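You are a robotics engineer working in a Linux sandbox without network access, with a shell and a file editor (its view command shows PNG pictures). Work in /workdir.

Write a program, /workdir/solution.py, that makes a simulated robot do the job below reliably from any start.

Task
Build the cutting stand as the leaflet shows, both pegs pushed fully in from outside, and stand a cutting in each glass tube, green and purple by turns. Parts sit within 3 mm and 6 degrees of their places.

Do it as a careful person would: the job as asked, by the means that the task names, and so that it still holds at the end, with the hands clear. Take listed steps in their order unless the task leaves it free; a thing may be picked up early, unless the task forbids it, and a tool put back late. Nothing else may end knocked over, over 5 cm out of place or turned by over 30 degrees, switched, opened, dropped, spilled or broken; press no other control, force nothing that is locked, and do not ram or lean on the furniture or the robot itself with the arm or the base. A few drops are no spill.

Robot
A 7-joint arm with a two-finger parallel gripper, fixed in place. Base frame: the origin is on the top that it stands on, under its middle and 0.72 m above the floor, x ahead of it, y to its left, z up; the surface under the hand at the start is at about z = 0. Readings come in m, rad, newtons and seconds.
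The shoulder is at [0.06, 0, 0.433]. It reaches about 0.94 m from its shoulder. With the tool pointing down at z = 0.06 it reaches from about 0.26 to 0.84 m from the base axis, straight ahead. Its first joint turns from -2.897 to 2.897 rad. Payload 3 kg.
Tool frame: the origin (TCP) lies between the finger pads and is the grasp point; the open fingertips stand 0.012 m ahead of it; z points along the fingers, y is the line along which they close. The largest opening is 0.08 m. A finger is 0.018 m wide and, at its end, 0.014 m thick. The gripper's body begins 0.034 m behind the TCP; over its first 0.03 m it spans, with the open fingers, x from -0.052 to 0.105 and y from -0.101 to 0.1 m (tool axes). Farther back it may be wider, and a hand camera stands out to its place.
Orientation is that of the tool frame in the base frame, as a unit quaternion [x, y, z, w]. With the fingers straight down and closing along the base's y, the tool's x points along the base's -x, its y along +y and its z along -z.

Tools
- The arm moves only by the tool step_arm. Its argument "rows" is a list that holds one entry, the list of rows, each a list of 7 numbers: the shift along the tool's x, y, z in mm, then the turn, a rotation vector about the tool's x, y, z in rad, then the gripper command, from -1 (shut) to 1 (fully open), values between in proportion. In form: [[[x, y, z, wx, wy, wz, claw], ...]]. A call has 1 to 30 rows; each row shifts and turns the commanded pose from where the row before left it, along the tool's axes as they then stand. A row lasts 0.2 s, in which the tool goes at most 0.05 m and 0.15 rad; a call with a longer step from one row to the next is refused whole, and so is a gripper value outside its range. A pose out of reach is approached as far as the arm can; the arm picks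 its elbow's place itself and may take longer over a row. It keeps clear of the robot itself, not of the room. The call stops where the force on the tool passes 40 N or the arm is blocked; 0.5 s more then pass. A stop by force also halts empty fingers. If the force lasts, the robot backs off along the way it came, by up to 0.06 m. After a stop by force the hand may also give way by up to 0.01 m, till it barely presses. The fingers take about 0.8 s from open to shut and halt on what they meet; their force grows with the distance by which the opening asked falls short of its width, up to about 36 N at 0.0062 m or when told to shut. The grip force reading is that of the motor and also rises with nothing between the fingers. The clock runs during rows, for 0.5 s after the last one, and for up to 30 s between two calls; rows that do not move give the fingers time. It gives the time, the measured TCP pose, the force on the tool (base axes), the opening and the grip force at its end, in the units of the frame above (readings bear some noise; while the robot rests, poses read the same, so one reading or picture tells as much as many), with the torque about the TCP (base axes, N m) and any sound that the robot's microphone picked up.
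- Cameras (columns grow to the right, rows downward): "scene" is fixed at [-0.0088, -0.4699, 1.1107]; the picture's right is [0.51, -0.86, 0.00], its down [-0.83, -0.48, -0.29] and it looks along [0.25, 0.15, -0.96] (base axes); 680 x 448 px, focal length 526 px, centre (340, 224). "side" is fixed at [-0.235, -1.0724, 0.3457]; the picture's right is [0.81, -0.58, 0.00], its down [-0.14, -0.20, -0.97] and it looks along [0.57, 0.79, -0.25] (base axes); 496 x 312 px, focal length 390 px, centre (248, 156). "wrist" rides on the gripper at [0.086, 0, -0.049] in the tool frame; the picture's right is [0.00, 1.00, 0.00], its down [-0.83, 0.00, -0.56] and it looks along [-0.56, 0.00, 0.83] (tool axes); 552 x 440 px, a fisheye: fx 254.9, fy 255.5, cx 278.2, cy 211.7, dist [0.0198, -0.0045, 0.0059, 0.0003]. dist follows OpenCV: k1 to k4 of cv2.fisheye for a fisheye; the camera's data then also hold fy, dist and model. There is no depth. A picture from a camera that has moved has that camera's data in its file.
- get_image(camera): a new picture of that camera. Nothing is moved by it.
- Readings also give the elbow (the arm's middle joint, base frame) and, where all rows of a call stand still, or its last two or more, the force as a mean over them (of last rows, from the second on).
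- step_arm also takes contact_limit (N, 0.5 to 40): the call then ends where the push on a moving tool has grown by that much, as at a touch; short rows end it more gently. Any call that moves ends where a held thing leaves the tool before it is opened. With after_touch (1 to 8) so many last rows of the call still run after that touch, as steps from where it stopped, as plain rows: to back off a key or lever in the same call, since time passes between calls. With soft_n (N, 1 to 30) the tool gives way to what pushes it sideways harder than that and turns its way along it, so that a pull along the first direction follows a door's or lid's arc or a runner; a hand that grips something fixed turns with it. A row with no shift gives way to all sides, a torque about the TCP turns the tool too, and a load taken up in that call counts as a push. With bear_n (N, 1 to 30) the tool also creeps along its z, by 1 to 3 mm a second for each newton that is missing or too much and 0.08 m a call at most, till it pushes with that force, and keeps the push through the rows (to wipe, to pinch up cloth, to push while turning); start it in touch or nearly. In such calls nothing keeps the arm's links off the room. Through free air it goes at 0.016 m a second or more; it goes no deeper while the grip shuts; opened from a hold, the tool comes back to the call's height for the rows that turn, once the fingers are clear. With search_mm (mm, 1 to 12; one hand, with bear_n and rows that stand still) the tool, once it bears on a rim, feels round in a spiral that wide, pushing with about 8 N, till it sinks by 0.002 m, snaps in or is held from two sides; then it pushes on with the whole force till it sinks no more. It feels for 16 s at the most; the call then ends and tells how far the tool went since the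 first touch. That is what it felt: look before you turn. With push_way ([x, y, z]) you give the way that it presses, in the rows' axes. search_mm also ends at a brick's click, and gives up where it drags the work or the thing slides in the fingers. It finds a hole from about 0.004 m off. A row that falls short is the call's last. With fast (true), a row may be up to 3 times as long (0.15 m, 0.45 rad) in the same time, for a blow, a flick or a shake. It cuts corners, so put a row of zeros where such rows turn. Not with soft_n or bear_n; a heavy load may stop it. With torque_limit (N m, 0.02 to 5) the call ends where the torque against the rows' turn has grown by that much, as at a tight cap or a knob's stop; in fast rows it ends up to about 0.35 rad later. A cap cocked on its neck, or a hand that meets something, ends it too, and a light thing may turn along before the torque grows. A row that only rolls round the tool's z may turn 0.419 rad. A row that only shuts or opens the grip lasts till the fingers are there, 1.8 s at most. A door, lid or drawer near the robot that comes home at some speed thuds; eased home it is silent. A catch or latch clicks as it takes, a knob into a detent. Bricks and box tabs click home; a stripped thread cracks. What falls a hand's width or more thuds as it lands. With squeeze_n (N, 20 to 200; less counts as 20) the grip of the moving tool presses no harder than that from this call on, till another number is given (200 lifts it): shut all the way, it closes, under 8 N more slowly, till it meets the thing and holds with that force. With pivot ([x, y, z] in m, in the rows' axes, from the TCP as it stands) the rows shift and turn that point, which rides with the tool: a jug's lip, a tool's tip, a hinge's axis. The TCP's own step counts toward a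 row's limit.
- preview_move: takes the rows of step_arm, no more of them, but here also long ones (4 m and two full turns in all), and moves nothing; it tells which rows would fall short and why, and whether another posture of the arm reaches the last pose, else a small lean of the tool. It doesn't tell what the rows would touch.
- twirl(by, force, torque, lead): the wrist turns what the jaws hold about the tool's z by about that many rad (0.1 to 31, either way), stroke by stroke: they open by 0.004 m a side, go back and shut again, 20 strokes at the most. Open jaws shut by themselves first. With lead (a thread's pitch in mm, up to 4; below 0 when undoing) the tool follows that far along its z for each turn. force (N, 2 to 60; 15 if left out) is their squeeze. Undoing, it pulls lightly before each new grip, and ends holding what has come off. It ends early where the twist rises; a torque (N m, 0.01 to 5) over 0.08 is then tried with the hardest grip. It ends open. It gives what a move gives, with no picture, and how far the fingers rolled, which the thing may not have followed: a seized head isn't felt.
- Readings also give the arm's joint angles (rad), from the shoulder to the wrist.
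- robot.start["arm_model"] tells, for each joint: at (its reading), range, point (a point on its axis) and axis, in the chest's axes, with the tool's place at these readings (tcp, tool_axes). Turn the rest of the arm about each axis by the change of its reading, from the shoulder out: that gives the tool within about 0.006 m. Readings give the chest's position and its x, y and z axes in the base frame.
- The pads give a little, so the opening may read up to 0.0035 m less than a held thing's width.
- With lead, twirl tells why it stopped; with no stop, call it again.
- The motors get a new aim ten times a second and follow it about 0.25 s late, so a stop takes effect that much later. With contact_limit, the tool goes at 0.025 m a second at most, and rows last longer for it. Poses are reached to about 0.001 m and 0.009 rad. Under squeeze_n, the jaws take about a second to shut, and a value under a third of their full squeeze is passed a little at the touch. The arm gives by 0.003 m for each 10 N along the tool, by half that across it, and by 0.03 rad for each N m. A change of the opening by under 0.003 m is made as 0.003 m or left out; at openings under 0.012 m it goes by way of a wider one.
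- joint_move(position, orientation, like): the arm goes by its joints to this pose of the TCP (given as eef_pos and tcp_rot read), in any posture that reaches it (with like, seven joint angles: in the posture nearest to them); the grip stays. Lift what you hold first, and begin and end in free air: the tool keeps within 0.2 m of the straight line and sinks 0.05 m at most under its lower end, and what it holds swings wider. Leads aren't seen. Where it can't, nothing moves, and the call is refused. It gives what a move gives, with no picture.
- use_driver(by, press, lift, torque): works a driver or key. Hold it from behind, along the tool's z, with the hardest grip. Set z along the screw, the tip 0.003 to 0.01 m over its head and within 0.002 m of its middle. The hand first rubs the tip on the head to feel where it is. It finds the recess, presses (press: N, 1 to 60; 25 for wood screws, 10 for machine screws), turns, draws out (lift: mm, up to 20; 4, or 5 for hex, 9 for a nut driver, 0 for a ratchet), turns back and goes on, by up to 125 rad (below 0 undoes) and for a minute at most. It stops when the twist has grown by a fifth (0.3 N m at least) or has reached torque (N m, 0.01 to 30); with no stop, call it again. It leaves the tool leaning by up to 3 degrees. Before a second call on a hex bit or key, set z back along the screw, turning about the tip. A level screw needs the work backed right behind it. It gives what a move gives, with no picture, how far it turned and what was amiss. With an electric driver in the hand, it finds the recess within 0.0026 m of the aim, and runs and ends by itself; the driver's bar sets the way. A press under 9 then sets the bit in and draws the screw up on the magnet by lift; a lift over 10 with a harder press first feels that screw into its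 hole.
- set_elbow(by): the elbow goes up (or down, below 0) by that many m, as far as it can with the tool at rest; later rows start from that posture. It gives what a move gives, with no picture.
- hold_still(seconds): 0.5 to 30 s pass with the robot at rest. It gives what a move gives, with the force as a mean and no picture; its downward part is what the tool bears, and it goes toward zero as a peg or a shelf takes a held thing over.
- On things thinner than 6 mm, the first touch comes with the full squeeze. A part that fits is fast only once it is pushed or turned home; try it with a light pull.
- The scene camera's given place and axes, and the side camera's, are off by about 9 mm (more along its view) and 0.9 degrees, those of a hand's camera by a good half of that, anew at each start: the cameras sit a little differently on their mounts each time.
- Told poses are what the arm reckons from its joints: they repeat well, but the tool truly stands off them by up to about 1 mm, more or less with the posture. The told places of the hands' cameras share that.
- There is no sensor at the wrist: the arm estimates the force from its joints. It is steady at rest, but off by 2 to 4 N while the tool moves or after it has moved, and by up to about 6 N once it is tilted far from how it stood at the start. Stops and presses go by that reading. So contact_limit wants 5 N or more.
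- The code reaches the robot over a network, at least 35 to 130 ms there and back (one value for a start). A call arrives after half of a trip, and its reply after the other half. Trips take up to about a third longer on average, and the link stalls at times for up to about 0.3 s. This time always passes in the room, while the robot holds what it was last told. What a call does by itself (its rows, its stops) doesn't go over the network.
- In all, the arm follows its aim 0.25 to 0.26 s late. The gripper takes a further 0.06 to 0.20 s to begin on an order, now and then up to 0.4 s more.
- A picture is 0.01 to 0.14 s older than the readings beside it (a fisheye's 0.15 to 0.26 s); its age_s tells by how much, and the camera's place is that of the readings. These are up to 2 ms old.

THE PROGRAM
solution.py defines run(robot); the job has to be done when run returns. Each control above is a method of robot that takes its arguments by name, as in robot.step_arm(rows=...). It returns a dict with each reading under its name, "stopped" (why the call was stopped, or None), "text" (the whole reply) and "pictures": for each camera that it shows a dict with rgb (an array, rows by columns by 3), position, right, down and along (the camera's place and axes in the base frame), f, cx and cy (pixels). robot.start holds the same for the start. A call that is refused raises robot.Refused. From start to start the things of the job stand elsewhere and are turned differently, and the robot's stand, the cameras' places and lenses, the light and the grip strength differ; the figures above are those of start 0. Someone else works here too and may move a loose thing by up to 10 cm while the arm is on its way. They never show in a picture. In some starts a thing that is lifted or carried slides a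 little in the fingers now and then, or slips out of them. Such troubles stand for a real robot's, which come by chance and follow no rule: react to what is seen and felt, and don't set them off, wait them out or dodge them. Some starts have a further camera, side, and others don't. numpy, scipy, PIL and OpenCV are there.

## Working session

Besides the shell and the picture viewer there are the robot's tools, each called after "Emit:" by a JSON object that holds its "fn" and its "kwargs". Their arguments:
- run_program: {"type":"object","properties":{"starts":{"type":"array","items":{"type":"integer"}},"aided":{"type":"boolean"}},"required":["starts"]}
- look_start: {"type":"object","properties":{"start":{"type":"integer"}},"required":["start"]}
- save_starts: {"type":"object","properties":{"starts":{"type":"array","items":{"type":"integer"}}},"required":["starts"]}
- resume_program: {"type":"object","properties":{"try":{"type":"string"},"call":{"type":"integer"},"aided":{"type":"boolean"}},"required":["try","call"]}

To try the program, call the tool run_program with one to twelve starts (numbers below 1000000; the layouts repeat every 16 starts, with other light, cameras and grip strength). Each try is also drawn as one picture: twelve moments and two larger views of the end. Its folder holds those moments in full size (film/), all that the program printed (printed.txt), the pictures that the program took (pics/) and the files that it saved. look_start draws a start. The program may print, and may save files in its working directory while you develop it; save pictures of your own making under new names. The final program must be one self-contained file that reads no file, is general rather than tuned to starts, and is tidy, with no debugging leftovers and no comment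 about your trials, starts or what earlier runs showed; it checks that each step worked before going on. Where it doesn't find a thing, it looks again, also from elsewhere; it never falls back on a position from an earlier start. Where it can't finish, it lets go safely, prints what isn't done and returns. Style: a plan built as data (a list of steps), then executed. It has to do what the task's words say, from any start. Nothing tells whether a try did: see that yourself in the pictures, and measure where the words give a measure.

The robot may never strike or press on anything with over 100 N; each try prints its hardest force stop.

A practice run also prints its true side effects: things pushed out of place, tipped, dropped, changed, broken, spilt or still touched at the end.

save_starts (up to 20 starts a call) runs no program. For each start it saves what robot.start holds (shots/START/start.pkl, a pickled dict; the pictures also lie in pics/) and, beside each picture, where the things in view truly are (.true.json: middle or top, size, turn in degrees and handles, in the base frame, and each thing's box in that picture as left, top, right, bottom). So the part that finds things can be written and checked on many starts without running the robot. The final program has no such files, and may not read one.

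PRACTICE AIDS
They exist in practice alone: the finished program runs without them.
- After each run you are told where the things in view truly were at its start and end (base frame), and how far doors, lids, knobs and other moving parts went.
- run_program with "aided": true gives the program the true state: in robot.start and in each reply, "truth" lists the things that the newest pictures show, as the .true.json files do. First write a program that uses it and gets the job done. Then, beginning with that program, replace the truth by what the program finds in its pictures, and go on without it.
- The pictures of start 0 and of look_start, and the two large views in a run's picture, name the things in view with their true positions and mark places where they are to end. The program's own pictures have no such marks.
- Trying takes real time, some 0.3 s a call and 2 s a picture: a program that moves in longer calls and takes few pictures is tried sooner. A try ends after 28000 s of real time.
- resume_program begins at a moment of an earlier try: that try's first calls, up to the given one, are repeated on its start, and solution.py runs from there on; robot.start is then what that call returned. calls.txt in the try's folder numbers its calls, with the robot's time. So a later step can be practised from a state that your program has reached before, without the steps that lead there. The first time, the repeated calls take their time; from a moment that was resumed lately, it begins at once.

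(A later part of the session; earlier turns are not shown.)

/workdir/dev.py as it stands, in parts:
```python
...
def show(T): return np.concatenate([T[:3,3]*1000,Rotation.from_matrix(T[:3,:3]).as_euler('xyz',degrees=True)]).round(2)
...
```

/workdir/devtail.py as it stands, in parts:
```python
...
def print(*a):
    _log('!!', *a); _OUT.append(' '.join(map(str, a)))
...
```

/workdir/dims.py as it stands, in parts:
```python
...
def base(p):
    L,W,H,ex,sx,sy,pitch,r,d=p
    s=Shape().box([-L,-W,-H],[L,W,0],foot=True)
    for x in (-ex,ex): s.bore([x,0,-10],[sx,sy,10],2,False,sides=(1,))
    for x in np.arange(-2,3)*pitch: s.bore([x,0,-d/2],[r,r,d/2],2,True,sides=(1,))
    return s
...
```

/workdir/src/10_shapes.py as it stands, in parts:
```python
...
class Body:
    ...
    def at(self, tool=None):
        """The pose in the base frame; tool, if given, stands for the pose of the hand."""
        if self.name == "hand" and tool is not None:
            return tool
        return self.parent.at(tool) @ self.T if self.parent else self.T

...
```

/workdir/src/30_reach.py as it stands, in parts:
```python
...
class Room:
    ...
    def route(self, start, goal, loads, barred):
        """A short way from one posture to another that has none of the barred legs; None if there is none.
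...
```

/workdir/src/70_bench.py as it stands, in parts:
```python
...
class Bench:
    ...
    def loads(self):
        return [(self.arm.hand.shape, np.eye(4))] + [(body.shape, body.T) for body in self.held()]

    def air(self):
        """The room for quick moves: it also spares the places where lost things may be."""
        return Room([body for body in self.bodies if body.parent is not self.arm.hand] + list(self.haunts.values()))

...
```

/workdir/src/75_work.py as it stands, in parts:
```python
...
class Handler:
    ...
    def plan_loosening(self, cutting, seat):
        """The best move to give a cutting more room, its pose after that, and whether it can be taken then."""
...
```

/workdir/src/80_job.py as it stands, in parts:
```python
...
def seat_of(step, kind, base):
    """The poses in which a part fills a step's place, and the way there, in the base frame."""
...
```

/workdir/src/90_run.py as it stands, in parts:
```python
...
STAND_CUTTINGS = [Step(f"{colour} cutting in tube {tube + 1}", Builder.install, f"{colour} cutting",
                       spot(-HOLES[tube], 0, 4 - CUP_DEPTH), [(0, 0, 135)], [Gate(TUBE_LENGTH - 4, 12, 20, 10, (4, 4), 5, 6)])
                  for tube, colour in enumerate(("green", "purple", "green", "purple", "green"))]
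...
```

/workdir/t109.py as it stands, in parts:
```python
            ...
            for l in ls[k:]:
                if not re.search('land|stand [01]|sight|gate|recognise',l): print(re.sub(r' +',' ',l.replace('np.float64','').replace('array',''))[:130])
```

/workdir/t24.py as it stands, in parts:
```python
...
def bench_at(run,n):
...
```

Emit:
{"fn": "run_program", "kwargs": {"starts": [30038,30039,30036,30028,30007,30012,20000,30044,30045,30046,30047,30048]}}

```text
start 30038: the program ran to its end; ended at 1334 s after 748 calls; force stops 0; side effects: none; picture: runs/078_start30038/film.png
truly, at the start (base frame, m): cutting stand base middle [0.314, 0.353, 0.011], turned 82.0 degrees; stand end middle [0.196, 0.102, 0.067], turned 94.0 degrees; cross peg middle [0.392, 0.113, 0.015], turned -57.0 degrees; stand end middle [0.275, 0.107, 0.067], turned 94.0 degrees; cross peg middle [0.347, 0.11, 0.015], turned -57.0 degrees; lower rail middle [0.286, 0.017, 0.02], turned -176.0 degrees; top rail middle [0.291, -0.07, 0.02], turned -176.0 degrees; glass tube middle [0.338, 0.603, 0.066], turned 91.0 degrees; mint cutting middle [0.192, 0.564, 0.013], turned 66.0 degrees; glass tube middle [0.337, 0.653, 0.066], turned 91.0 degrees; inch plant cutting middle [0.269, 0.783, 0.012], turned -165.0 degrees; glass tube middle [0.336, 0.703, 0.066], turned 91.0 degrees; mint cutting middle [0.071, 0.669, 0.013], turned -105.0 degrees; glass tube middle [0.335, 0.753, 0.066], turned 91.0 degrees; inch plant cutting middle [0.131, 0.83, 0.008], turned -52.0 degrees; glass tube middle [0.334, 0.803, 0.066], turned 91.0 degrees
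truly, at the end (base frame, m): cutting stand base middle [0.313, 0.354, 0.011], turned 82.0 degrees; stand end middle [0.296, 0.237, 0.063], turned 82.0 degrees; cross peg middle [0.296, 0.234, 0.106], turned -64.0 degrees; stand end middle [0.33, 0.47, 0.063], turned 82.0 degrees; cross peg middle [0.331, 0.473, 0.106], turned -100.0 degrees; lower rail middle [0.313, 0.353, 0.051], turned -98.0 degrees; top rail middle [0.313, 0.353, 0.093], turned -98.0 degrees; glass tube middle [0.319, 0.394, 0.075], turned -41.0 degrees; mint cutting middle [0.295, 0.274, 0.102], turned 103.0 degrees; glass tube middle [0.325, 0.433, 0.075], turned -158.0 degrees; inch plant cutting middle [0.322, 0.393, 0.102], turned 32.0 degrees; glass tube middle [0.313, 0.353, 0.075], turned 7.0 degrees; mint cutting middle [0.317, 0.349, 0.102], turned 172.0 degrees; glass tube middle [0.307, 0.313, 0.075], turned 127.0 degrees; inch plant cutting middle [0.308, 0.311, 0.102], turned 22.0 degrees; glass tube middle [0.301, 0.275, 0.075], turned 96.0 degrees
1 messages; last: The stand is built, with a cutting in each tube. real 1972

start 30039: the program ran to its end; ended at 1131 s after 652 calls; force stops 0; side effects: none; picture: runs/078_start30039/film.png
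truly, at the start (base frame, m): cutting stand base middle [0.346, 0.054, 0.011], turned -139.0 degrees; stand end middle [0.613, 0.14, 0.067], turned -137.0 degrees; cross peg middle [0.48, 0.286, 0.015], turned 72.0 degrees; stand end middle [0.559, 0.199, 0.067], turned -137.0 degrees; cross peg middle [0.511, 0.253, 0.015], turned 72.0 degrees; lower rail middle [0.621, 0.264, 0.02], turned -47.0 degrees; top rail middle [0.685, 0.323, 0.02], turned -47.0 degrees; glass tube middle [0.194, -0.12, 0.066], turned -135.0 degrees; mint cutting middle [0.36, -0.255, 0.013], turned -139.0 degrees; glass tube middle [0.158, -0.156, 0.066], turned -135.0 degrees; inch plant cutting middle [0.171, -0.309, 0.086], turned -135.0 degrees; glass tube middle [0.123, -0.191, 0.066], turned -135.0 degrees; mint cutting middle [0.305, -0.313, 0.013], turned 174.0 degrees; glass tube middle [0.088, -0.226, 0.066], turned -135.0 degrees; inch plant cutting middle [0.1, -0.327, 0.013], turned 129.0 degrees; glass tube middle [0.053, -0.262, 0.066], turned -135.0 degrees
truly, at the end (base frame, m): cutting stand base middle [0.363, 0.05, 0.011], turned -116.0 degrees; stand end middle [0.414, 0.156, 0.063], turned -116.0 degrees; cross peg middle [0.311, -0.058, 0.106], turned -119.0 degrees; stand end middle [0.312, -0.056, 0.063], turned -115.0 degrees; cross peg middle [0.415, 0.159, 0.106], turned -109.0 degrees; lower rail middle [0.363, 0.05, 0.051], turned 64.0 degrees; top rail middle [0.363, 0.05, 0.093], turned 64.0 degrees; glass tube middle [0.363, 0.05, 0.075], turned -99.0 degrees; mint cutting middle [0.327, -0.026, 0.102], turned -175.0 degrees; glass tube middle [0.329, -0.023, 0.075], turned -159.0 degrees; inch plant cutting middle [0.377, 0.083, 0.102], turned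 -125.0 degrees; glass tube middle [0.347, 0.014, 0.075], turned -147.0 degrees; mint cutting middle [0.358, 0.052, 0.102], turned 146.0 degrees; glass tube middle [0.398, 0.122, 0.075], turned 66.0 degrees; inch plant cutting middle [0.351, 0.014, 0.102], turned 150.0 degrees; glass tube middle [0.38, 0.086, 0.075], turned -56.0 degrees
1 messages; last: The stand is built, with a cutting in each tube. real 1824

start 30036: the program ran to its end; ended at 1076 s after 618 calls; force stops 0; side effects: none; picture: runs/078_start30036/film.png
truly, at the start (base frame, m): cutting stand base middle [0.334, 0.34, 0.011], turned 100.0 degrees; stand end middle [0.185, 0.098, 0.067], turned 92.0 degrees; cross peg middle [0.382, 0.103, 0.015], turned -59.0 degrees; stand end middle [0.265, 0.101, 0.067], turned 92.0 degrees; cross peg middle [0.337, 0.102, 0.015], turned -59.0 degrees; lower rail middle [0.272, 0.011, 0.02], turned -178.0 degrees; top rail middle [0.275, -0.076, 0.02], turned -178.0 degrees; glass tube middle [0.335, 0.59, 0.066], turned 90.0 degrees; mint cutting middle [0.226, 0.624, 0.071], turned -142.0 degrees; glass tube middle [0.335, 0.64, 0.066], turned 90.0 degrees; inch plant cutting middle [0.136, 0.747, 0.012], turned -63.0 degrees; glass tube middle [0.335, 0.69, 0.066], turned 90.0 degrees; mint cutting middle [0.221, 0.642, 0.086], turned 93.0 degrees; glass tube middle [0.335, 0.74, 0.066], turned 90.0 degrees; inch plant cutting middle [0.218, 0.789, 0.086], turned 90.0 degrees; glass tube middle [0.335, 0.79, 0.066], turned 90.0 degrees
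truly, at the end (base frame, m): cutting stand base middle [0.334, 0.338, 0.011], turned 100.0 degrees; stand end middle [0.353, 0.222, 0.063], turned 100.0 degrees; cross peg middle [0.354, 0.219, 0.106], turned -78.0 degrees; stand end middle [0.313, 0.454, 0.063], turned 100.0 degrees; cross peg middle [0.313, 0.456, 0.106], turned 65.0 degrees; lower rail middle [0.333, 0.337, 0.051], turned -80.0 degrees; top rail middle [0.333, 0.337, 0.093], turned -80.0 degrees; glass tube middle [0.32, 0.416, 0.075], turned -152.0 degrees; mint cutting middle [0.35, 0.255, 0.102], turned 76.0 degrees; glass tube middle [0.327, 0.378, 0.075], turned 25.0 degrees; inch plant cutting middle [0.325, 0.375, 0.102], turned 163.0 degrees; glass tube middle [0.339, 0.298, 0.075], turned 46.0 degrees; mint cutting middle [0.32, 0.412, 0.102], turned -83.0 degrees; glass tube middle [0.347, 0.258, 0.075], turned -50.0 degrees; inch plant cutting middle [0.337, 0.301, 0.102], turned 102.0 degrees; glass tube middle [0.334, 0.337, 0.075], turned -21.0 degrees
2 messages; last: tube 3 in the stand: the tube doesn't go in | The stand is built, with a cutting in each tube. real 1731

start 30028: the program ran to its end; ended at 1367 s after 740 calls; force stops 0; side effects: none; picture: runs/078_start30028/film.png
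truly, at the start (base frame, m): cutting stand base middle [0.328, 0.378, 0.011], turned 76.0 degrees; stand end middle [0.218, 0.131, 0.067], turned 85.0 degrees; cross peg middle [0.414, 0.115, 0.015], turned -65.0 degrees; stand end middle [0.297, 0.125, 0.067], turned 85.0 degrees; cross peg middle [0.369, 0.118, 0.015], turned -65.0 degrees; lower rail middle [0.295, 0.035, 0.02], turned 175.0 degrees; top rail middle [0.288, -0.052, 0.02], turned 175.0 degrees; glass tube middle [0.335, 0.59, 0.066], turned 90.0 degrees; mint cutting middle [0.13, 0.462, 0.009], turned 138.0 degrees; glass tube middle [0.335, 0.64, 0.066], turned 90.0 degrees; inch plant cutting middle [0.143, 0.684, 0.027], turned 169.0 degrees; glass tube middle [0.335, 0.69, 0.066], turned 90.0 degrees; mint cutting middle [0.132, 0.669, 0.013], turned 129.0 degrees; glass tube middle [0.335, 0.74, 0.066], turned 90.0 degrees; inch plant cutting middle [0.178, 0.84, 0.013], turned -50.0 degrees; glass tube middle [0.335, 0.79, 0.066], turned 90.0 degrees
truly, at the end (base frame, m): cutting stand base middle [0.344, 0.365, 0.011], turned 70.0 degrees; stand end middle [0.304, 0.253, 0.063], turned 70.0 degrees; cross peg middle [0.303, 0.251, 0.106], turned -86.0 degrees; stand end middle [0.383, 0.476, 0.063], turned -110.0 degrees; cross peg middle [0.383, 0.478, 0.106], turned 67.0 degrees; lower rail middle [0.343, 0.364, 0.051], turned -110.0 degrees; top rail middle [0.343, 0.364, 0.093], turned -109.0 degrees; glass tube middle [0.357, 0.402, 0.075], turned -153.0 degrees; mint cutting middle [0.34, 0.366, 0.102], turned 130.0 degrees; glass tube middle [0.344, 0.365, 0.075], turned 143.0 degrees; inch plant cutting middle [0.328, 0.328, 0.102], turned -39.0 degrees; glass tube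 middle [0.37, 0.44, 0.075], turned 179.0 degrees; mint cutting middle [0.365, 0.441, 0.102], turned -169.0 degrees; glass tube middle [0.33, 0.328, 0.075], turned 13.0 degrees; inch plant cutting middle [0.36, 0.397, 0.102], turned -148.0 degrees; glass tube middle [0.315, 0.289, 0.075], turned -142.0 degrees
4 messages; last: green cutting in tube 1: the green cutting slipped out of the fingers | The stand is built, with a cutting in each tube. real 2072

start 30007: the program ran to its end; ended at 1183 s after 669 calls; force stops 0; side effects: none; picture: runs/078_start30007/film.png
truly, at the start (base frame, m): cutting stand base middle [0.346, 0.054, 0.011], turned -139.0 degrees; stand end middle [0.613, 0.14, 0.067], turned -137.0 degrees; cross peg middle [0.48, 0.286, 0.015], turned 72.0 degrees; stand end middle [0.559, 0.199, 0.067], turned -137.0 degrees; cross peg middle [0.511, 0.253, 0.015], turned 72.0 degrees; lower rail middle [0.621, 0.264, 0.02], turned -47.0 degrees; top rail middle [0.685, 0.323, 0.02], turned -47.0 degrees; glass tube middle [0.194, -0.12, 0.066], turned -135.0 degrees; mint cutting middle [0.36, -0.255, 0.013], turned -139.0 degrees; glass tube middle [0.158, -0.156, 0.066], turned -135.0 degrees; inch plant cutting middle [0.171, -0.309, 0.086], turned -135.0 degrees; glass tube middle [0.123, -0.191, 0.066], turned -135.0 degrees; mint cutting middle [0.305, -0.313, 0.013], turned 174.0 degrees; glass tube middle [0.088, -0.226, 0.066], turned -135.0 degrees; inch plant cutting middle [0.1, -0.327, 0.013], turned 129.0 degrees; glass tube middle [0.053, -0.262, 0.066], turned -135.0 degrees
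truly, at the end (base frame, m): cutting stand base middle [0.362, 0.044, 0.011], turned -115.0 degrees; stand end middle [0.411, 0.151, 0.063], turned -115.0 degrees; cross peg middle [0.312, -0.066, 0.106], turned -115.0 degrees; stand end middle [0.313, -0.064, 0.063], turned -115.0 degrees; cross peg middle [0.412, 0.153, 0.106], turned 153.0 degrees; lower rail middle [0.362, 0.043, 0.051], turned 65.0 degrees; top rail middle [0.363, 0.044, 0.093], turned 65.0 degrees; glass tube middle [0.363, 0.043, 0.075], turned -84.0 degrees; mint cutting middle [0.325, -0.03, 0.102], turned 175.0 degrees; glass tube middle [0.345, 0.007, 0.075], turned -116.0 degrees; inch plant cutting middle [0.376, 0.081, 0.102], turned -80.0 degrees; glass tube middle [0.329, -0.03, 0.075], turned -69.0 degrees; mint cutting middle [0.359, 0.041, 0.102], turned -168.0 degrees; glass tube middle [0.395, 0.116, 0.075], turned 67.0 degrees; inch plant cutting middle [0.341, 0.007, 0.102], turned 64.0 degrees; glass tube middle [0.378, 0.08, 0.075], turned 5.0 degrees
1 messages; last: The stand is built, with a cutting in each tube. real 1803

start 30012: the program ran to its end; ended at 1321 s after 738 calls; force stops 0; side effects: none; picture: runs/078_start30012/film.png
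truly, at the start (base frame, m): cutting stand base middle [0.328, 0.378, 0.011], turned 76.0 degrees; stand end middle [0.218, 0.131, 0.067], turned 85.0 degrees; cross peg middle [0.414, 0.115, 0.015], turned -65.0 degrees; stand end middle [0.297, 0.125, 0.067], turned 85.0 degrees; cross peg middle [0.369, 0.118, 0.015], turned -65.0 degrees; lower rail middle [0.295, 0.035, 0.02], turned 175.0 degrees; top rail middle [0.288, -0.052, 0.02], turned 175.0 degrees; glass tube middle [0.335, 0.59, 0.066], turned 90.0 degrees; mint cutting middle [0.13, 0.462, 0.009], turned 138.0 degrees; glass tube middle [0.335, 0.64, 0.066], turned 90.0 degrees; inch plant cutting middle [0.143, 0.684, 0.027], turned 169.0 degrees; glass tube middle [0.335, 0.69, 0.066], turned 90.0 degrees; mint cutting middle [0.132, 0.669, 0.013], turned 129.0 degrees; glass tube middle [0.335, 0.74, 0.066], turned 90.0 degrees; inch plant cutting middle [0.178, 0.84, 0.013], turned -50.0 degrees; glass tube middle [0.335, 0.79, 0.066], turned 90.0 degrees
truly, at the end (base frame, m): cutting stand base middle [0.349, 0.381, 0.011], turned 70.0 degrees; stand end middle [0.309, 0.269, 0.063], turned 70.0 degrees; cross peg middle [0.308, 0.267, 0.106], turned -94.0 degrees; stand end middle [0.388, 0.492, 0.063], turned -110.0 degrees; cross peg middle [0.389, 0.494, 0.106], turned 103.0 degrees; lower rail middle [0.348, 0.38, 0.051], turned -110.0 degrees; top rail middle [0.348, 0.381, 0.093], turned -110.0 degrees; glass tube middle [0.361, 0.418, 0.075], turned -3.0 degrees; mint cutting middle [0.317, 0.31, 0.102], turned 90.0 degrees; glass tube middle [0.336, 0.343, 0.075], turned -35.0 degrees; inch plant cutting middle [0.365, 0.418, 0.102], turned 78.0 degrees; glass tube middle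 [0.376, 0.455, 0.075], turned -154.0 degrees; mint cutting middle [0.373, 0.455, 0.102], turned -146.0 degrees; glass tube middle [0.349, 0.38, 0.075], turned -94.0 degrees; inch plant cutting middle [0.336, 0.338, 0.102], turned -170.0 degrees; glass tube middle [0.321, 0.305, 0.075], turned -107.0 degrees
3 messages; last: green cutting in tube 5: the green cutting isn't where it was | The stand is built, with a cutting in each tube. real 2023

start 20000: the program ran to its end; ended at 1192 s after 679 calls; force stops 0; side effects: none; picture: runs/078_start20000/film.png
truly, at the start (base frame, m): cutting stand base middle [0.212, -0.216, 0.011], turned -61.0 degrees; stand end middle [0.382, 0.046, 0.067], turned -90.0 degrees; cross peg middle [0.185, 0.048, 0.015], turned 119.0 degrees; stand end middle [0.302, 0.046, 0.067], turned -90.0 degrees; cross peg middle [0.23, 0.048, 0.015], turned 119.0 degrees; lower rail middle [0.298, 0.136, 0.02], turned 0.0 degrees; top rail middle [0.298, 0.223, 0.02], turned 0.0 degrees; glass tube middle [0.215, -0.44, 0.066], turned -90.0 degrees; mint cutting middle [0.332, -0.44, 0.086], turned -90.0 degrees; glass tube middle [0.215, -0.49, 0.066], turned -90.0 degrees; inch plant cutting middle [0.436, -0.568, 0.013], turned -71.0 degrees; glass tube middle [0.215, -0.54, 0.066], turned -90.0 degrees; mint cutting middle [0.332, -0.49, 0.086], turned -90.0 degrees; glass tube middle [0.215, -0.59, 0.066], turned -90.0 degrees; inch plant cutting middle [0.24, -0.696, 0.008], turned 79.0 degrees; glass tube middle [0.215, -0.64, 0.066], turned -90.0 degrees
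truly, at the end (base frame, m): cutting stand base middle [0.29, -0.158, 0.011], turned -90.0 degrees; stand end middle [0.29, -0.277, 0.063], turned -90.0 degrees; cross peg middle [0.29, -0.279, 0.106], turned -84.0 degrees; stand end middle [0.292, -0.041, 0.063], turned -90.0 degrees; cross peg middle [0.292, -0.038, 0.106], turned 88.0 degrees; lower rail middle [0.291, -0.159, 0.051], turned -90.0 degrees; top rail middle [0.29, -0.158, 0.093], turned -90.0 degrees; glass tube middle [0.29, -0.198, 0.075], turned 72.0 degrees; mint cutting middle [0.289, -0.234, 0.102], turned 112.0 degrees; glass tube middle [0.29, -0.159, 0.075], turned -19.0 degrees; inch plant cutting middle [0.286, -0.197, 0.102], turned 94.0 degrees; glass tube middle [0.29, -0.238, 0.075], turned -32.0 degrees; mint cutting middle [0.288, -0.08, 0.102], turned 79.0 degrees; glass tube middle [0.29, -0.078, 0.075], turned 104.0 degrees; inch plant cutting middle [0.288, -0.12, 0.102], turned -118.0 degrees; glass tube middle [0.291, -0.12, 0.075], turned 106.0 degrees
1 messages; last: The stand is built, with a cutting in each tube. real 1847

start 30044: the program ran to its end; ended at 1294 s after 830 calls; force stops 0; side effects: none; picture: runs/078_start30044/film.png
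truly, at the start (base frame, m): cutting stand base middle [0.328, 0.378, 0.011], turned 76.0 degrees; stand end middle [0.218, 0.131, 0.067], turned 85.0 degrees; cross peg middle [0.414, 0.115, 0.015], turned -65.0 degrees; stand end middle [0.297, 0.125, 0.067], turned 85.0 degrees; cross peg middle [0.369, 0.118, 0.015], turned -65.0 degrees; lower rail middle [0.295, 0.035, 0.02], turned 175.0 degrees; top rail middle [0.288, -0.052, 0.02], turned 175.0 degrees; glass tube middle [0.335, 0.59, 0.066], turned 90.0 degrees; mint cutting middle [0.13, 0.462, 0.009], turned 138.0 degrees; glass tube middle [0.335, 0.64, 0.066], turned 90.0 degrees; inch plant cutting middle [0.143, 0.684, 0.027], turned 169.0 degrees; glass tube middle [0.335, 0.69, 0.066], turned 90.0 degrees; mint cutting middle [0.132, 0.669, 0.013], turned 129.0 degrees; glass tube middle [0.335, 0.74, 0.066], turned 90.0 degrees; inch plant cutting middle [0.178, 0.84, 0.013], turned -50.0 degrees; glass tube middle [0.335, 0.79, 0.066], turned 90.0 degrees
truly, at the end (base frame, m): cutting stand base middle [0.332, 0.335, 0.011], turned 70.0 degrees; stand end middle [0.291, 0.224, 0.063], turned 70.0 degrees; cross peg middle [0.29, 0.222, 0.106], turned -137.0 degrees; stand end middle [0.372, 0.446, 0.063], turned 70.0 degrees; cross peg middle [0.373, 0.448, 0.106], turned -98.0 degrees; lower rail middle [0.332, 0.335, 0.051], turned -110.0 degrees; top rail middle [0.332, 0.335, 0.093], turned -110.0 degrees; glass tube middle [0.345, 0.373, 0.075], turned -151.0 degrees; mint cutting middle [0.543, 0.287, 0.009], turned -50.0 degrees; glass tube middle [0.332, 0.334, 0.075], turned 147.0 degrees; inch plant cutting middle [0.319, 0.294, 0.102], turned 78.0 degrees; glass tube middle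 [0.359, 0.409, 0.075], turned -170.0 degrees; mint cutting middle [0.336, 0.332, 0.102], turned 140.0 degrees; glass tube middle [0.318, 0.297, 0.075], turned -2.0 degrees; inch plant cutting middle [0.342, 0.37, 0.102], turned -158.0 degrees; glass tube middle [0.305, 0.259, 0.075], turned -95.0 degrees
8 messages; last: green cutting in tube 5: no free way for the arm | Not done: green cutting in tube 5; board back in its place real 2056

start 30045: the program did not end by itself; ended at 1064 s after 602 calls; force stops 0; side effects: none; picture: runs/078_start30045/film.png
truly, at the start (base frame, m): cutting stand base middle [0.341, 0.35, 0.011], turned 90.0 degrees; stand end middle [0.194, 0.112, 0.067], turned 93.0 degrees; cross peg middle [0.391, 0.121, 0.015], turned -58.0 degrees; stand end middle [0.274, 0.116, 0.067], turned 93.0 degrees; cross peg middle [0.346, 0.118, 0.015], turned -58.0 degrees; lower rail middle [0.283, 0.026, 0.02], turned -177.0 degrees; top rail middle [0.287, -0.061, 0.02], turned -177.0 degrees; glass tube middle [0.335, 0.59, 0.066], turned 90.0 degrees; mint cutting middle [0.242, 0.573, 0.013], turned -23.0 degrees; glass tube middle [0.335, 0.64, 0.066], turned 90.0 degrees; inch plant cutting middle [0.127, 0.76, 0.012], turned -166.0 degrees; glass tube middle [0.335, 0.69, 0.066], turned 90.0 degrees; mint cutting middle [0.131, 0.606, 0.014], turned -19.0 degrees; glass tube middle [0.335, 0.74, 0.066], turned 90.0 degrees; inch plant cutting middle [0.23, 0.819, 0.013], turned 39.0 degrees; glass tube middle [0.335, 0.79, 0.066], turned 90.0 degrees
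truly, at the end (base frame, m): cutting stand base middle [0.341, 0.349, 0.011], turned 90.0 degrees; stand end middle [0.341, 0.231, 0.063], turned 90.0 degrees; cross peg middle [0.341, 0.228, 0.106], turned -91.0 degrees; stand end middle [0.342, 0.467, 0.063], turned 90.0 degrees; cross peg middle [0.342, 0.469, 0.106], turned -108.0 degrees; lower rail middle [0.341, 0.348, 0.051], turned -90.0 degrees; top rail middle [0.341, 0.348, 0.093], turned -90.0 degrees; glass tube middle [0.342, 0.389, 0.075], turned -165.0 degrees; mint cutting middle [0.346, 0.425, 0.102], turned -94.0 degrees; glass tube middle [0.341, 0.348, 0.075], turned 149.0 degrees; inch plant cutting middle [0.338, 0.387, 0.102], turned 53.0 degrees; glass tube middle [0.342, 0.429, 0.075], turned 75.0 degrees; mint cutting middle [0.144, 0.594, 0.014], turned -18.0 degrees; glass tube middle [0.341, 0.309, 0.075], turned 15.0 degrees; inch plant cutting middle [0.344, 0.311, 0.102], turned 149.0 degrees; glass tube middle [0.341, 0.269, 0.075], turned -60.0 degrees

start 30046: the program ran to its end; ended at 1171 s after 670 calls; force stops 0; side effects: none; picture: runs/078_start30046/film.png
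truly, at the start (base frame, m): cutting stand base middle [0.337, 0.39, 0.011], turned 65.0 degrees; stand end middle [0.227, 0.131, 0.067], turned 85.0 degrees; cross peg middle [0.423, 0.112, 0.015], turned -66.0 degrees; stand end middle [0.306, 0.124, 0.067], turned 85.0 degrees; cross peg middle [0.378, 0.116, 0.015], turned -66.0 degrees; lower rail middle [0.303, 0.034, 0.02], turned 175.0 degrees; top rail middle [0.295, -0.053, 0.02], turned 175.0 degrees; glass tube middle [0.335, 0.59, 0.066], turned 90.0 degrees; mint cutting middle [0.213, 0.55, 0.013], turned 81.0 degrees; glass tube middle [0.335, 0.64, 0.066], turned 90.0 degrees; inch plant cutting middle [0.218, 0.739, 0.086], turned 90.0 degrees; glass tube middle [0.335, 0.69, 0.066], turned 90.0 degrees; mint cutting middle [0.218, 0.64, 0.086], turned 90.0 degrees; glass tube middle [0.335, 0.74, 0.066], turned 90.0 degrees; inch plant cutting middle [0.05, 0.758, 0.008], turned -125.0 degrees; glass tube middle [0.335, 0.79, 0.066], turned 90.0 degrees
truly, at the end (base frame, m): cutting stand base middle [0.337, 0.389, 0.011], turned 65.0 degrees; stand end middle [0.288, 0.281, 0.063], turned 66.0 degrees; cross peg middle [0.287, 0.28, 0.106], turned -114.0 degrees; stand end middle [0.385, 0.496, 0.063], turned 65.0 degrees; cross peg middle [0.386, 0.498, 0.106], turned 67.0 degrees; lower rail middle [0.336, 0.389, 0.051], turned -115.0 degrees; top rail middle [0.336, 0.389, 0.093], turned -115.0 degrees; glass tube middle [0.37, 0.461, 0.075], turned -9.0 degrees; mint cutting middle [0.299, 0.313, 0.102], turned 80.0 degrees; glass tube middle [0.353, 0.425, 0.075], turned 6.0 degrees; inch plant cutting middle [0.356, 0.426, 0.102], turned 123.0 degrees; glass tube middle [0.32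, 0.352, 0.075], turned -9.0 degrees; mint cutting middle [0.365, 0.46, 0.102], turned 144.0 degrees; glass tube middle [0.337, 0.388, 0.075], turned -84.0 degrees; inch plant cutting middle [0.322, 0.347, 0.102], turned 168.0 degrees; glass tube middle [0.302, 0.316, 0.075], turned 69.0 degrees
1 messages; last: The stand is built, with a cutting in each tube. real 1758

start 30047: the program ran to its end; ended at 1429 s after 825 calls; force stops 0; side effects: none; picture: runs/078_start30047/film.png
truly, at the start (base frame, m): cutting stand base middle [0.213, -0.324, 0.011], turned -74.0 degrees; stand end middle [0.353, -0.068, 0.067], turned -91.0 degrees; cross peg middle [0.156, -0.064, 0.015], turned 119.0 degrees; stand end middle [0.273, -0.067, 0.067], turned -91.0 degrees; cross peg middle [0.201, -0.065, 0.015], turned 119.0 degrees; lower rail middle [0.269, 0.023, 0.02], turned -1.0 degrees; top rail middle [0.269, 0.11, 0.02], turned -1.0 degrees; glass tube middle [0.215, -0.54, 0.066], turned -90.0 degrees; mint cutting middle [0.37, -0.472, 0.013], turned 176.0 degrees; glass tube middle [0.215, -0.59, 0.066], turned -90.0 degrees; inch plant cutting middle [0.332, -0.689, 0.086], turned -90.0 degrees; glass tube middle [0.215, -0.64, 0.066], turned -90.0 degrees; mint cutting middle [0.462, -0.597, 0.014], turned 11.0 degrees; glass tube middle [0.215, -0.69, 0.066], turned -90.0 degrees; inch plant cutting middle [0.394, -0.772, 0.012], turned -85.0 degrees; glass tube middle [0.215, -0.74, 0.066], turned -90.0 degrees
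truly, at the end (base frame, m): cutting stand base middle [0.232, -0.29, 0.011], turned -111.0 degrees; stand end middle [0.191, -0.4, 0.063], turned 70.0 degrees; cross peg middle [0.19, -0.403, 0.106], turned 77.0 degrees; stand end middle [0.273, -0.179, 0.063], turned -110.0 degrees; cross peg middle [0.274, -0.176, 0.106], turned 65.0 degrees; lower rail middle [0.232, -0.289, 0.051], turned -110.0 degrees; top rail middle [0.232, -0.289, 0.093], turned -110.0 degrees; glass tube middle [0.26, -0.214, 0.075], turned 84.0 degrees; mint cutting middle [0.256, -0.216, 0.102], turned -131.0 degrees; glass tube middle [0.217, -0.327, 0.075], turned -124.0 degrees; inch plant cutting middle [0.214, -0.329, 0.102], turned -136.0 degrees; glass tube middle [0.232, -0.288, 0.075], turned 55.0 degrees; mint cutting middle [0.209, -0.363, 0.102], turned -121.0 degrees; glass tube middle [0.245, -0.251, 0.075], turned -43.0 degrees; inch plant cutting middle [0.243, -0.254, 0.102], turned -138.0 degrees; glass tube middle [0.204, -0.363, 0.075], turned 116.0 degrees
1 messages; last: The stand is built, with a cutting in each tube. real 2214

start 30048: the program ran to its end; ended at 1600 s after 903 calls; force stops 0; side effects: none; picture: runs/078_start30048/film.png
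truly, at the start (base frame, m): cutting stand base middle [0.212, -0.216, 0.011], turned -61.0 degrees; stand end middle [0.382, 0.046, 0.067], turned -90.0 degrees; cross peg middle [0.185, 0.048, 0.015], turned 119.0 degrees; stand end middle [0.302, 0.046, 0.067], turned -90.0 degrees; cross peg middle [0.23, 0.048, 0.015], turned 119.0 degrees; lower rail middle [0.298, 0.136, 0.02], turned 0.0 degrees; top rail middle [0.298, 0.223, 0.02], turned 0.0 degrees; glass tube middle [0.215, -0.44, 0.066], turned -90.0 degrees; mint cutting middle [0.332, -0.44, 0.086], turned -90.0 degrees; glass tube middle [0.215, -0.49, 0.066], turned -90.0 degrees; inch plant cutting middle [0.436, -0.568, 0.013], turned -71.0 degrees; glass tube middle [0.215, -0.54, 0.066], turned -90.0 degrees; mint cutting middle [0.332, -0.49, 0.086], turned -90.0 degrees; glass tube middle [0.215, -0.59, 0.066], turned -90.0 degrees; inch plant cutting middle [0.24, -0.696, 0.008], turned 79.0 degrees; glass tube middle [0.215, -0.64, 0.066], turned -90.0 degrees
truly, at the end (base frame, m): cutting stand base middle [0.289, -0.148, 0.011], turned -91.0 degrees; stand end middle [0.287, -0.266, 0.063], turned -91.0 degrees; cross peg middle [0.287, -0.269, 0.106], turned 115.0 degrees; stand end middle [0.292, -0.03, 0.063], turned -91.0 degrees; cross peg middle [0.292, -0.028, 0.106], turned 88.0 degrees; lower rail middle [0.29, -0.148, 0.051], turned -91.0 degrees; top rail middle [0.29, -0.148, 0.093], turned -91.0 degrees; glass tube middle [0.289, -0.147, 0.075], turned -178.0 degrees; mint cutting middle [0.29, -0.07, 0.102], turned 44.0 degrees; glass tube middle [0.29, -0.108, 0.075], turned 15.0 degrees; inch plant cutting middle [0.311, -0.091, 0.134], turned 122.0 degrees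; glass tube middle [0.289, -0.188, 0.075], turned -41.0 degrees; mint cutting middle [0.284, -0.145, 0.102], turned 54.0 degrees; glass tube middle [0.291, -0.068, 0.075], turned 104.0 degrees; inch plant cutting middle [0.286, -0.185, 0.102], turned 53.0 degrees; glass tube middle [0.287, -0.228, 0.075], turned 77.0 degrees
9 messages; last: purple cutting in tube 4: the purple cutting couldn't be reached | Not done: purple cutting in tube 4; board back in its place real 2474
```

```bash
cd /workdir; cp -r src src_078; f() { grep -v -E "land |stand [01]" runs/$1/log.txt | sed 's/np.float64//g; s/  */ /g; s/array//g' | cut -c1-170; }; echo; f 078_start30045 | tail -12; cat runs/078_start30045/printed.txt | tail; ls -la runs/078_start30045; tail -3 runs/078_start30045/calls.txt; echo ======; f 078_start30044 | sed -n '/cutting in tube 5/,$p' | head -70
```

```text
[578] held 0.89 38 [ -5.29 -3.39 0.09 -19.68 -0.84 -4.96]
[579] gate 94.11506325880713 tip 0 [0. 0. 0.]
[581] held 0.95 37 [-5.68 -1.26 -1.22 -6.84 -0.08 -1.85]
[581] before [-0.49 -0.43 0.45]
[585] held 0.84 37 [-5.25 -1.36 -1.13 -7.49 -0.1 -1.94]
[585] inside [ -0.42 -0.49 -19.79]
[592] sight purple cutting Match(share=(1.0), count=18) [ 3.68 1.78 0.35 4.74 -1.3 -19.13]
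[596] sight purple cutting Match(share=(0.8571428571428571), count=35) [ 4.27 2.64 1.51 5.86 -1.37 -20.91]
[596] === step green cutting in tube 5 t 1053.6 cpu 96
[596] take green cutting False ((12.0), ([ 8.88, 2.88, 28.12, -133.65, -83.08, 152.45]))
[602] recognise green cutting Match(share=(0.6875), count=32) [-1.85 -8.21 3.69 -3.45 1.04 54.69]
[602] take green cutting False None
total 117428
drwxr-xr-x   4 agent agent      4096 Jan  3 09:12 .
drwxr-xr-x 243 agent agent     12288 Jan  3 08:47 ..
-rw-r--r--   1 agent agent     12888 Jan  1  1970 calls.txt
drwxr-xr-x   2 agent agent      4096 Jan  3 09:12 film
-rw-r--r--   1 agent agent   1680210 Jan  1  1970 film.png
-rw-r--r--   1 agent agent     25990 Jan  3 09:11 log.txt
-rw-r--r--   1 agent agent   3936443 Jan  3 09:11 notes.pkl
drwxr-xr-x   2 agent agent     12288 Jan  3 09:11 pics
-rw-r--r--   1 agent agent         0 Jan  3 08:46 printed.txt
-rw-r--r--   1 agent agent 114370514 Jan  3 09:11 rec.pkl
-rw-r--r--   1 agent agent    155878 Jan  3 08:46 solution.py
599 1063.0 s joint_move
600 1063.9 s step_arm
601 1064.0 s get_image
======
[594] === step green cutting in tube 5 t 978.7 cpu 91
[594] take green cutting True ((3.3), ([ -8.01, 1.44, 113.77, 180. , 60. , 169.83]))
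[601] recognise green cutting Match(share=(0.9782608695652174), count=46) [-0.3 0.49 0.16 0.3 0.06 1.41]
[601] take green cutting True ((3.3), ([ -7.98, 1.63, 113.77, -180. , 60. , 168.42]))
[605] recognise green cutting Match(share=(1.0), count=46) [ 0.02 0.08 0.03 0.05 -0.03 -0.04]
[608] width 0.004 squeeze 8.7 off [ 0.33 0.24 -0.15 -0.04 -0.13 -0.1 ]
 [612] REFUSED joint_move: it found no way there; nothing moved
 [614] REFUSED joint_move: it found no way there; nothing moved
 [616] REFUSED joint_move: it found no way there; nothing moved
 [618] REFUSED joint_move: it found no way there; nothing moved
 [620] REFUSED joint_move: it found no way there; nothing moved
 [622] REFUSED joint_move: it found no way there; nothing moved
 [624] REFUSED joint_move: it found no way there; nothing moved
 [626] REFUSED joint_move: it found no way there; nothing moved
 [628] REFUSED joint_move: it found no way there; nothing moved
!! green cutting in tube 5: no free way for the arm
[628] === step green cutting in tube 1 t 1021.2 cpu 94
[632] held 0.97 37 [ 3.02 -1.18 2.69 -9.69 -0.74 -5.51]
[633] gate 93.34410155000865 tip 0 [0. 0. 0.]
[635] held 0.97 37 [ 2.31 -1.07 2.29 -8.53 -0.33 -4.78]
[635] before [2.24 0.84 1.52]
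[639] held 0.95 37 [ 1.17 0.04 1.28 -1.42 0.62 -0.57]
[639] inside [ 3.02 0.62 -17.31]
[645] sight green cutting Match(share=(0.9444444444444444), count=18) [ 4.7 7.3 1.07 3.67 0.98 -5.69]
[649] sight green cutting Match(share=(0.9722222222222222), count=36) [4.18 6.25 0.68 3.7 2.74 2.29]
[649] === step green cutting in tube 3 t 1057.2 cpu 97
[649] take green cutting False ((12.6), ([-11.51, 3.78, 116.77, 170.71, 66.01, 153.71]))
[656] recognise green cutting Match(share=(1.0), count=46) [-1.63 0.35 -0.4 -0.05 0.72 0.71]
[656] take green cutting False ((12.0), ([-10.94, 3.6 , 115.74, 165.38, 69.8 , 148.99]))
[660] recognise green cutting Match(share=(1.0), count=46) [ 0.95 -0.08 0.03 -0.18 -0.96 1.48]
[663] width 0.0038 squeeze 5.9 off [-0.39 0.13 0.28 0.04 -0.02 0.07]
[669] held 1.0 37 [ 0.25 -1.78 -0.19 -12.46 -0.38 0.74]
[685] search green cutting True [603.51 335.73 2.41 74.92 69.71 -68.62]
[685] take green cutting True ((8.4), ([ -10.03, 3.54, 115.22, -180. , 60. , 160.55]))
[691] recognise green cutting Match(share=(1.0), count=46) [-0.94 -0.48 0.44 -0.32 0.91 2.52]
[691] take green cutting True ((8.3), ([ -9.87, 3.97, 115.22, -180. , 60. , 158.11]))
[696] recognise green cutting Match(share=(1.0), count=46) [ 0.12 0.27 0.03 0.09 0.08 -0.38]
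[699] width 0.0038 squeeze 6.7 off [ 0.23 0.35 -0.2 0.14 0.07 -0.16]
 [702] REFUSED joint_move: it found no way there; nothing moved
[707] held 0.97 38 [-1.98 -0.85 -0.54 -4.21 -0.45 -2.09]
[708] gate 69.87749097499875 tip 0 [0. 0. 0.]
[710] held 0.97 38 [-1.16 -1.17 -0.21 -6.03 0.1 -3.18]
[710] before [-0.69 -2.15 -1.44]
[714] held 0.97 38 [-5.52 1.17 -2.94 3.99 -0.81 2.35]
[714] inside [ 0.64 -0.75 -15.86]
[721] sight green cutting Match(share=(1.0), count=17) [ -2.89 2.59 -0.58 -0.85 -3.45 -29.95]
[725] sight green cutting Match(share=(0.9142857142857143), count=35) [ -3.35 3.94 2.19 1.03 -2.09 -33.64]
[725] === step green cutting in tube 5 t 1190.7 cpu 107
[725] take green cutting False None
[731] recognise green cutting Match(share=(0.9782608695652174), count=46) [-0.09 -0.09 -0.02 -0.27 0.16 -0.8 ]
[731] take green cutting True ((3.9), ([ -10.49, 1.8 , 115.22, -180. , 60. , 170.26]))
[735] recognise green cutting Match(share=(1.0), count=46) [-0.3 0.05 -0.02 0.02 0.26 0.81]
[738] width 0.0038 squeeze 6.5 off [ 0.2 0.49 -0.32 -0.07 0.09 0.25]
 [743] REFUSED joint_move: it found no way there; nothing moved
 [746] REFUSED joint_move: it found no way there; nothing moved
 [748] REFUSED joint_move: it found no way there; nothing moved
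 [749] REFUSED joint_move: it found no way there; nothing moved
 [751] REFUSED joint_move: it found no way there; nothing moved
 [753] REFUSED joint_move: it found no way there; nothing moved
 [755] REFUSED joint_move: it found no way there; nothing moved
 [757] REFUSED joint_move: it found no way there; nothing moved
 [758] REFUSED joint_move: it found no way there; nothing moved
 [760] REFUSED joint_move: it found no way there; nothing moved
!! green cutting in tube 5: no free way for the arm
[760] === step green cutting in tube 5 t 1233.7 cpu 109
 [761] REFUSED joint_move: it found no way there; nothing moved
 [763] REFUSED joint_move: it found no way there; nothing moved
 [765] REFUSED joint_move: it found no way there; nothing moved
 [766] REFUSED joint_move: it found no way there; nothing moved
 [768] REFUSED joint_move: it found no way there; nothing moved
```

```bash
cd /workdir && cat src/60_loosen.py; cat > t110.py <<'EOF'
from t24 import *
import resource,faulthandler
faulthandler.dump_traceback_later(200,exit=True)
w=bench_at('078_start30045',602); b=w.bench
part=[p for p in b.parts if p.name=='green cutting' and p not in w.homes][0]
print(show(part.at()), resource.getrusage(0).ru_maxrss/1e3)
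seat=seat_of(STAND_CUTTINGS[4],'cutting',b.base.T)
t=time.time(); r=w.plan_loosening(part,seat); print(time.time()-t,type(r[0]).__name__,r[2], resource.getrusage(0).ru_maxrss/1e3)
t=time.time(); print(b.air().route(w.arm.q,r[0].q,b.loads(),[]),time.time()-t)
EOF
./py t110.py; free -g; ls -la --time-style=full-iso runs/078_start30045/ runs/078_start30046/ | grep -E "log|rec|film"
```

```text
# ---------------------------------------------------------------- cuttings that the hand can't get at

# The shut hand's poses (above, down, across and up again), its posture, and whether it rolls the stem from above.
Sweep = collections.namedtuple("Sweep", "tools q rolls")
STEM_MARKS = np.outer(np.arange(0, 141, 10), EZ) * MM   # from the cut end to where the leaves bear
PROBES = np.array(list(itertools.product((15, 35, 55, 75, 95, 108, 118), steps(25, 5), (-30, -15, -7, 0, 7, 15, 30),
                                         [0], (1.7, 4), [0])))


def floor_at(board, points):
    """The height of the board or the table under these points."""
    x, y, _ = np.moveaxis(carry(inv(board), points), -1, 0)
    return SHEET * MM * ((np.abs(x) < 0.13) & (np.abs(y - 0.065) < 0.14))


def laid(board, leaves, way):
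    """The pose of a cutting that lies with its leaves over a point, and points this way."""
    way, along = unit(way * [1, 1, 0]), STEM_MARKS[-1, 2] - STEM_MARKS[:, 2]
    points = leaves * [1, 1, 0] - np.outer(along, way)
    heights = floor_at(board, points) + STEM_RADIUS * MM
    top = heights[-1] + 0.011
    slope = ((top - heights[:-1]) / along[:-1]).min()
    return frame(points[0] + (top - slope * along[0]) * EZ, way + slope * EZ, EZ)


class Loosener(Planner):
    """Finds how a lying cutting can be given more room: by a sweep with the fingertips, or by sliding the board."""

    def __init__(self, bench, cutting):
        super().__init__(bench, cutting, grazing=True)

    def room_with(self, board):
        """The room round the cutting, with the board in this pose."""
        bench, change = self.bench, board @ inv(self.bench.board.T)
        return Room([Body(body.name, body.shape, change @ body.at(), kind=body.kind) if bench.board in body.chain() else body
                     for body in bench.bodies if body is not self.part])

    def settled(self, board, room, leaves, way):
        """The pose of the cutting with its leaves over a point, as near to a way as the room allows; or None."""
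        poses = np.array([laid(board, leaves, carry(turned(turn), way)) for turn in steps(52, 4) * DEG])
        free = (room.gaps(poses, self.part.shape)[:, room.blocks[0][:, 2] > 0.01] > -0.003).all(1)
        return poses[free.argmax()] if free.any() else None

    def worth(self, T, room):
        """How much room there is to grip the cutting in this pose."""
        return -1.0 if T is None else stem_room(Body("cutting", self.part.shape, T), room, PROBES).max()

    def trailed(self, boards):
        """The cutting's pose after the board has gone through these poses, taking along what it bears or runs into."""
        T = self.part.at()
        for before, board in zip(boards, boards[1:]):
            marks = carry(T, STEM_MARKS)
            floors = floor_at(before, marks)
            heights = marks[:, 2] - floors - 0.014 * (STEM_MARKS[:, 2] > LEAF_AT * MM)
            pushed = (floor_at(board, marks) > floors) & (heights < SHEET * MM + 0.001)
            prop = np.argmin((heights - pushed)[:-3])       # where the stem bears
            going = pushed | (floors > 0)
            marks[going] = carry(board @ inv(before), marks[going])
            T = self.settled(board, self.room_with(board), marks[-1], marks[-1] - marks[prop])
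            if T is None:
                break
        return T

    def board_slides(self, origin):
        """Slides of the board, each as its worth, the cutting's pose after it, and a way to plan it."""
        bench, board = self.bench, self.bench.board
        room = bench.room(bench.group(board) + [bench.table, self.part])
        shifts = [0 * EZ] + [far * heading(way * DEG) for far in (0.035, 0.07) for way in range(0, 360, 45)]
        for shift, yaw in itertools.product(shifts, steps(80, 16)):
            goal = origin @ BOARD_MIDDLE @ pose(shift, yaw * DEG * EZ) @ inv(BOARD_MIDDLE)
            gaps, length = room.gap(line_up([board.T, goal], 0.01, 0.05), board.shape), gap(board.T, goal) @ np.array([1, 0.13])
            if length > 0.015 and gaps.min() >= min(gaps[0], 0.01):
                T = self.trailed(line_up([board.T, goal], 0.02, 0.14))
                yield (self.worth(T, self.room_with(goal)) - 0.0005 - 0.012 * length, T,
                       functools.partial(Planner(bench, board).slide, grips("board"), goal))

    def fingers_behind(self, point, push, leafy):
        """Poses of the shut hand with its fingertips behind a point of the stem or the leaves, or on the stem to roll it.

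        Gives the poses, their costs, and which of them get past the stem.
        """
        board, hand = self.bench.board.T, hand_shape(0.0)
        leans = [0 * EZ] + [lean * DEG * heading(yaw_of(board) + way * DEG) for lean in (8, 16, 24, 32, 40)
                            for way in range(0, 360, 15 if leafy else 45)]
        upright = np.array([frame((0, 0, 0), -EZ, heading(yaw_of(board) + yaw * DEG)) for yaw in range(0, 360, 15)])
        tools = (pose(turn=leans)[:, None] @ upright).reshape(-1, 4, 4)
        corners = FINGERTIPS @ tools[:, :3, :3].transpose(0, 2, 1)
        depth = np.clip(point[2] - floor_at(board, point) - MM * (1 + 2 * leafy), MM, 0.012 if leafy else 0.005)
        places = point - np.outer(depth + corners[..., 2].min(1), EZ) - np.outer((corners @ push).min(1), push)
        heels = np.repeat([38, 32, 27, 24, 21.5, 17, 13, 9, 6], len(tools)) * MM        # how far they reach behind the point
        tools = moved(np.tile(tools, (9, 1, 1)), np.tile(places, (9, 1)) - np.outer(heels, push))
        able = np.append(spare_reach(tools[:-1]) > 0.004, True)
        tools, heels = tools[able], heels[able]
        own, later = (Room([self.part]).gaps(moved(tools, far * push), hand) for far in (0, 0.012))
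        near, leaves = own.min(1) if leafy else own[:, 0], own[:, 1:].min(1)
        bite = -(later.min(1) if leafy else later[:, 0])
        tools = moved(tools, tools[:, :3, 2] * (near[:, None] + 1.5 * MM).clip(None, 0))
        cost = self.room.tightness(tools, hand) - 2 * tools[:, 2, 2] + 300 * np.abs(near.clip(-MM) - 0.003)
        cost += 400 * (0.013 - heels).clip(0) + np.where((leaves > -0.003) & (near < 0.008), 0, np.inf)
        cost += np.where(near > -0.5 * MM, np.where(bite > MM, 3000 * (0.0035 - bite).clip(0), np.inf), 0)
        return tools, cost, near > -0.5 * MM

    def pushes(self, marks):
        """Ways to push the cutting, each as a point, a direction and the mark that goes along.

        It is pushed across its stem, or by its leaves: from the side, or lengthwise from the crook under them.
        """
        along = unit((marks[-1] - marks[0]) * [1, 1, 0])
        for across in (np.cross(along, EZ), np.cross(EZ, along)):
            yield from ((marks[mark], across, mark) for mark in (1, 3, 5, 9, 11))
            yield marks[13] + across * ((carry(self.part.at(), LEAVES) - marks[13]) @ across).min(), across, 13
            yield marks[12] + across * 0.015, along, 13

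    def sweeps(self):
        """Sweeps with the fingertips, each as its worth, the cutting's pose after it, and a way to plan it."""
        marks, hand, room = carry(self.part.at(), STEM_MARKS), hand_shape(0.0), self.bench.room([self.part])
        for point, push, mark in self.pushes(marks):
            tools, costs, past = self.fingers_behind(point, push, mark > 11)
            for clear in {True, mark > 11}:
                some = np.nonzero(np.isfinite(costs) & (past == clear))[0]
                some = some[np.argsort(costs[some])[:120]]
                lengths = (0.028, 0.04, 0.06, 0.085) if mark > 11 else (0.022, 0.035, 0.05, 0.07)
                for skew, length in itertools.product(steps(30, 30), lengths) if clear else [(0, 0.025)]:
                    stroke = length * carry(turned(skew * DEG), push)
                    total = costs[some] + np.max([self.room.tightness(moved(tools[some], share * stroke), hand)
                                                  for share in (0.5, 1)], 0)
                    if np.isfinite(total).any():
                        shift = stroke * (1 - (0.012 if mark > 11 else 0.004) / length if clear else 0.4)
                        leaves = marks[-1] + shift * (14 / mark if mark > 8 else 0)
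                        T = self.settled(self.bench.board.T, room, leaves, leaves - marks[mark] - shift)
                        options = tools[some[np.argsort(total)[:min(np.isfinite(total).sum(), 8)]]]
                        yield self.worth(T, room) - 0.0002 * total.min(), T, functools.partial(self.sweep, options, stroke, not clear)

    def sweep(self, options, stroke, rolls):
        """The first of these poses from which the shut hand can make a stroke; None if there is none."""
        hand = hand_shape(0.0)
        for tool in options:
            back = -0.06 * tool[:3, 2]
            tools = shifted(tool, [back, 0 * EZ, stroke, stroke + back])
            fresh = all(gap(tool, failed)[0] > 0.003 for failed in self.bench.tried)
            if fresh and np.isfinite(self.room.tightness(line_up(tools, 0.006), hand).max()):
                q = self.room.posture_path(tools, [(hand, np.eye(4))])[1]
                if q is not None:
                    return Sweep(tools, q[0], rolls)
        return None

    def moves(self, origin):
        """Sweeps and slides, the most promising first, with the cutting's pose after each; origin is the board's first pose."""
        options = [option for option in (*self.sweeps(), *self.board_slides(origin)) if option[1] is not None]
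        for worth, T, plan in sorted(options, key=lambda option: -option[0]):
            move = plan()
            if move:
                yield move, worth, T
[172.77 669.52   7.05 -88.46 -51.29 148.02] 240.488
14.16964602470398 Sweep True 1024.84
[(array([ 1.11 ,  0.459,  0.238,  1.95 ,  0.299,  0.895, -0.379]), False), (array([1.106, 0.9  , 0.252, 1.734, 0.392, 0.841, 0.506]), False)] 0.05555987358093262
               total        used        free      shared  buff/cache   available
Mem:               3           0           3           0           0           3
Swap:              0           0           0
drwxr-xr-x   2 agent agent      4096 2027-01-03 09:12:10.866983425 +0000 film
-rw-r--r--   1 agent agent   1680210 1970-01-01 00:00:00.000000000 +0000 film.png
-rw-r--r--   1 agent agent     25990 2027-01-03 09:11:31.814981778 +0000 log.txt
-rw-r--r--   1 agent agent 114370514 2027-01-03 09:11:30.646981728 +0000 rec.pkl
drwxr-xr-x   2 agent agent      4096 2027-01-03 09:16:33.590994506 +0000 film
-rw-r--r--   1 agent agent   1749452 1970-01-01 00:00:00.000000000 +0000 film.png
-rw-r--r--   1 agent agent     29122 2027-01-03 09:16:01.101735035 +0000 log.txt
-rw-r--r--   1 agent agent 126025605 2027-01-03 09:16:00.382993105 +0000 rec.pkl
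```

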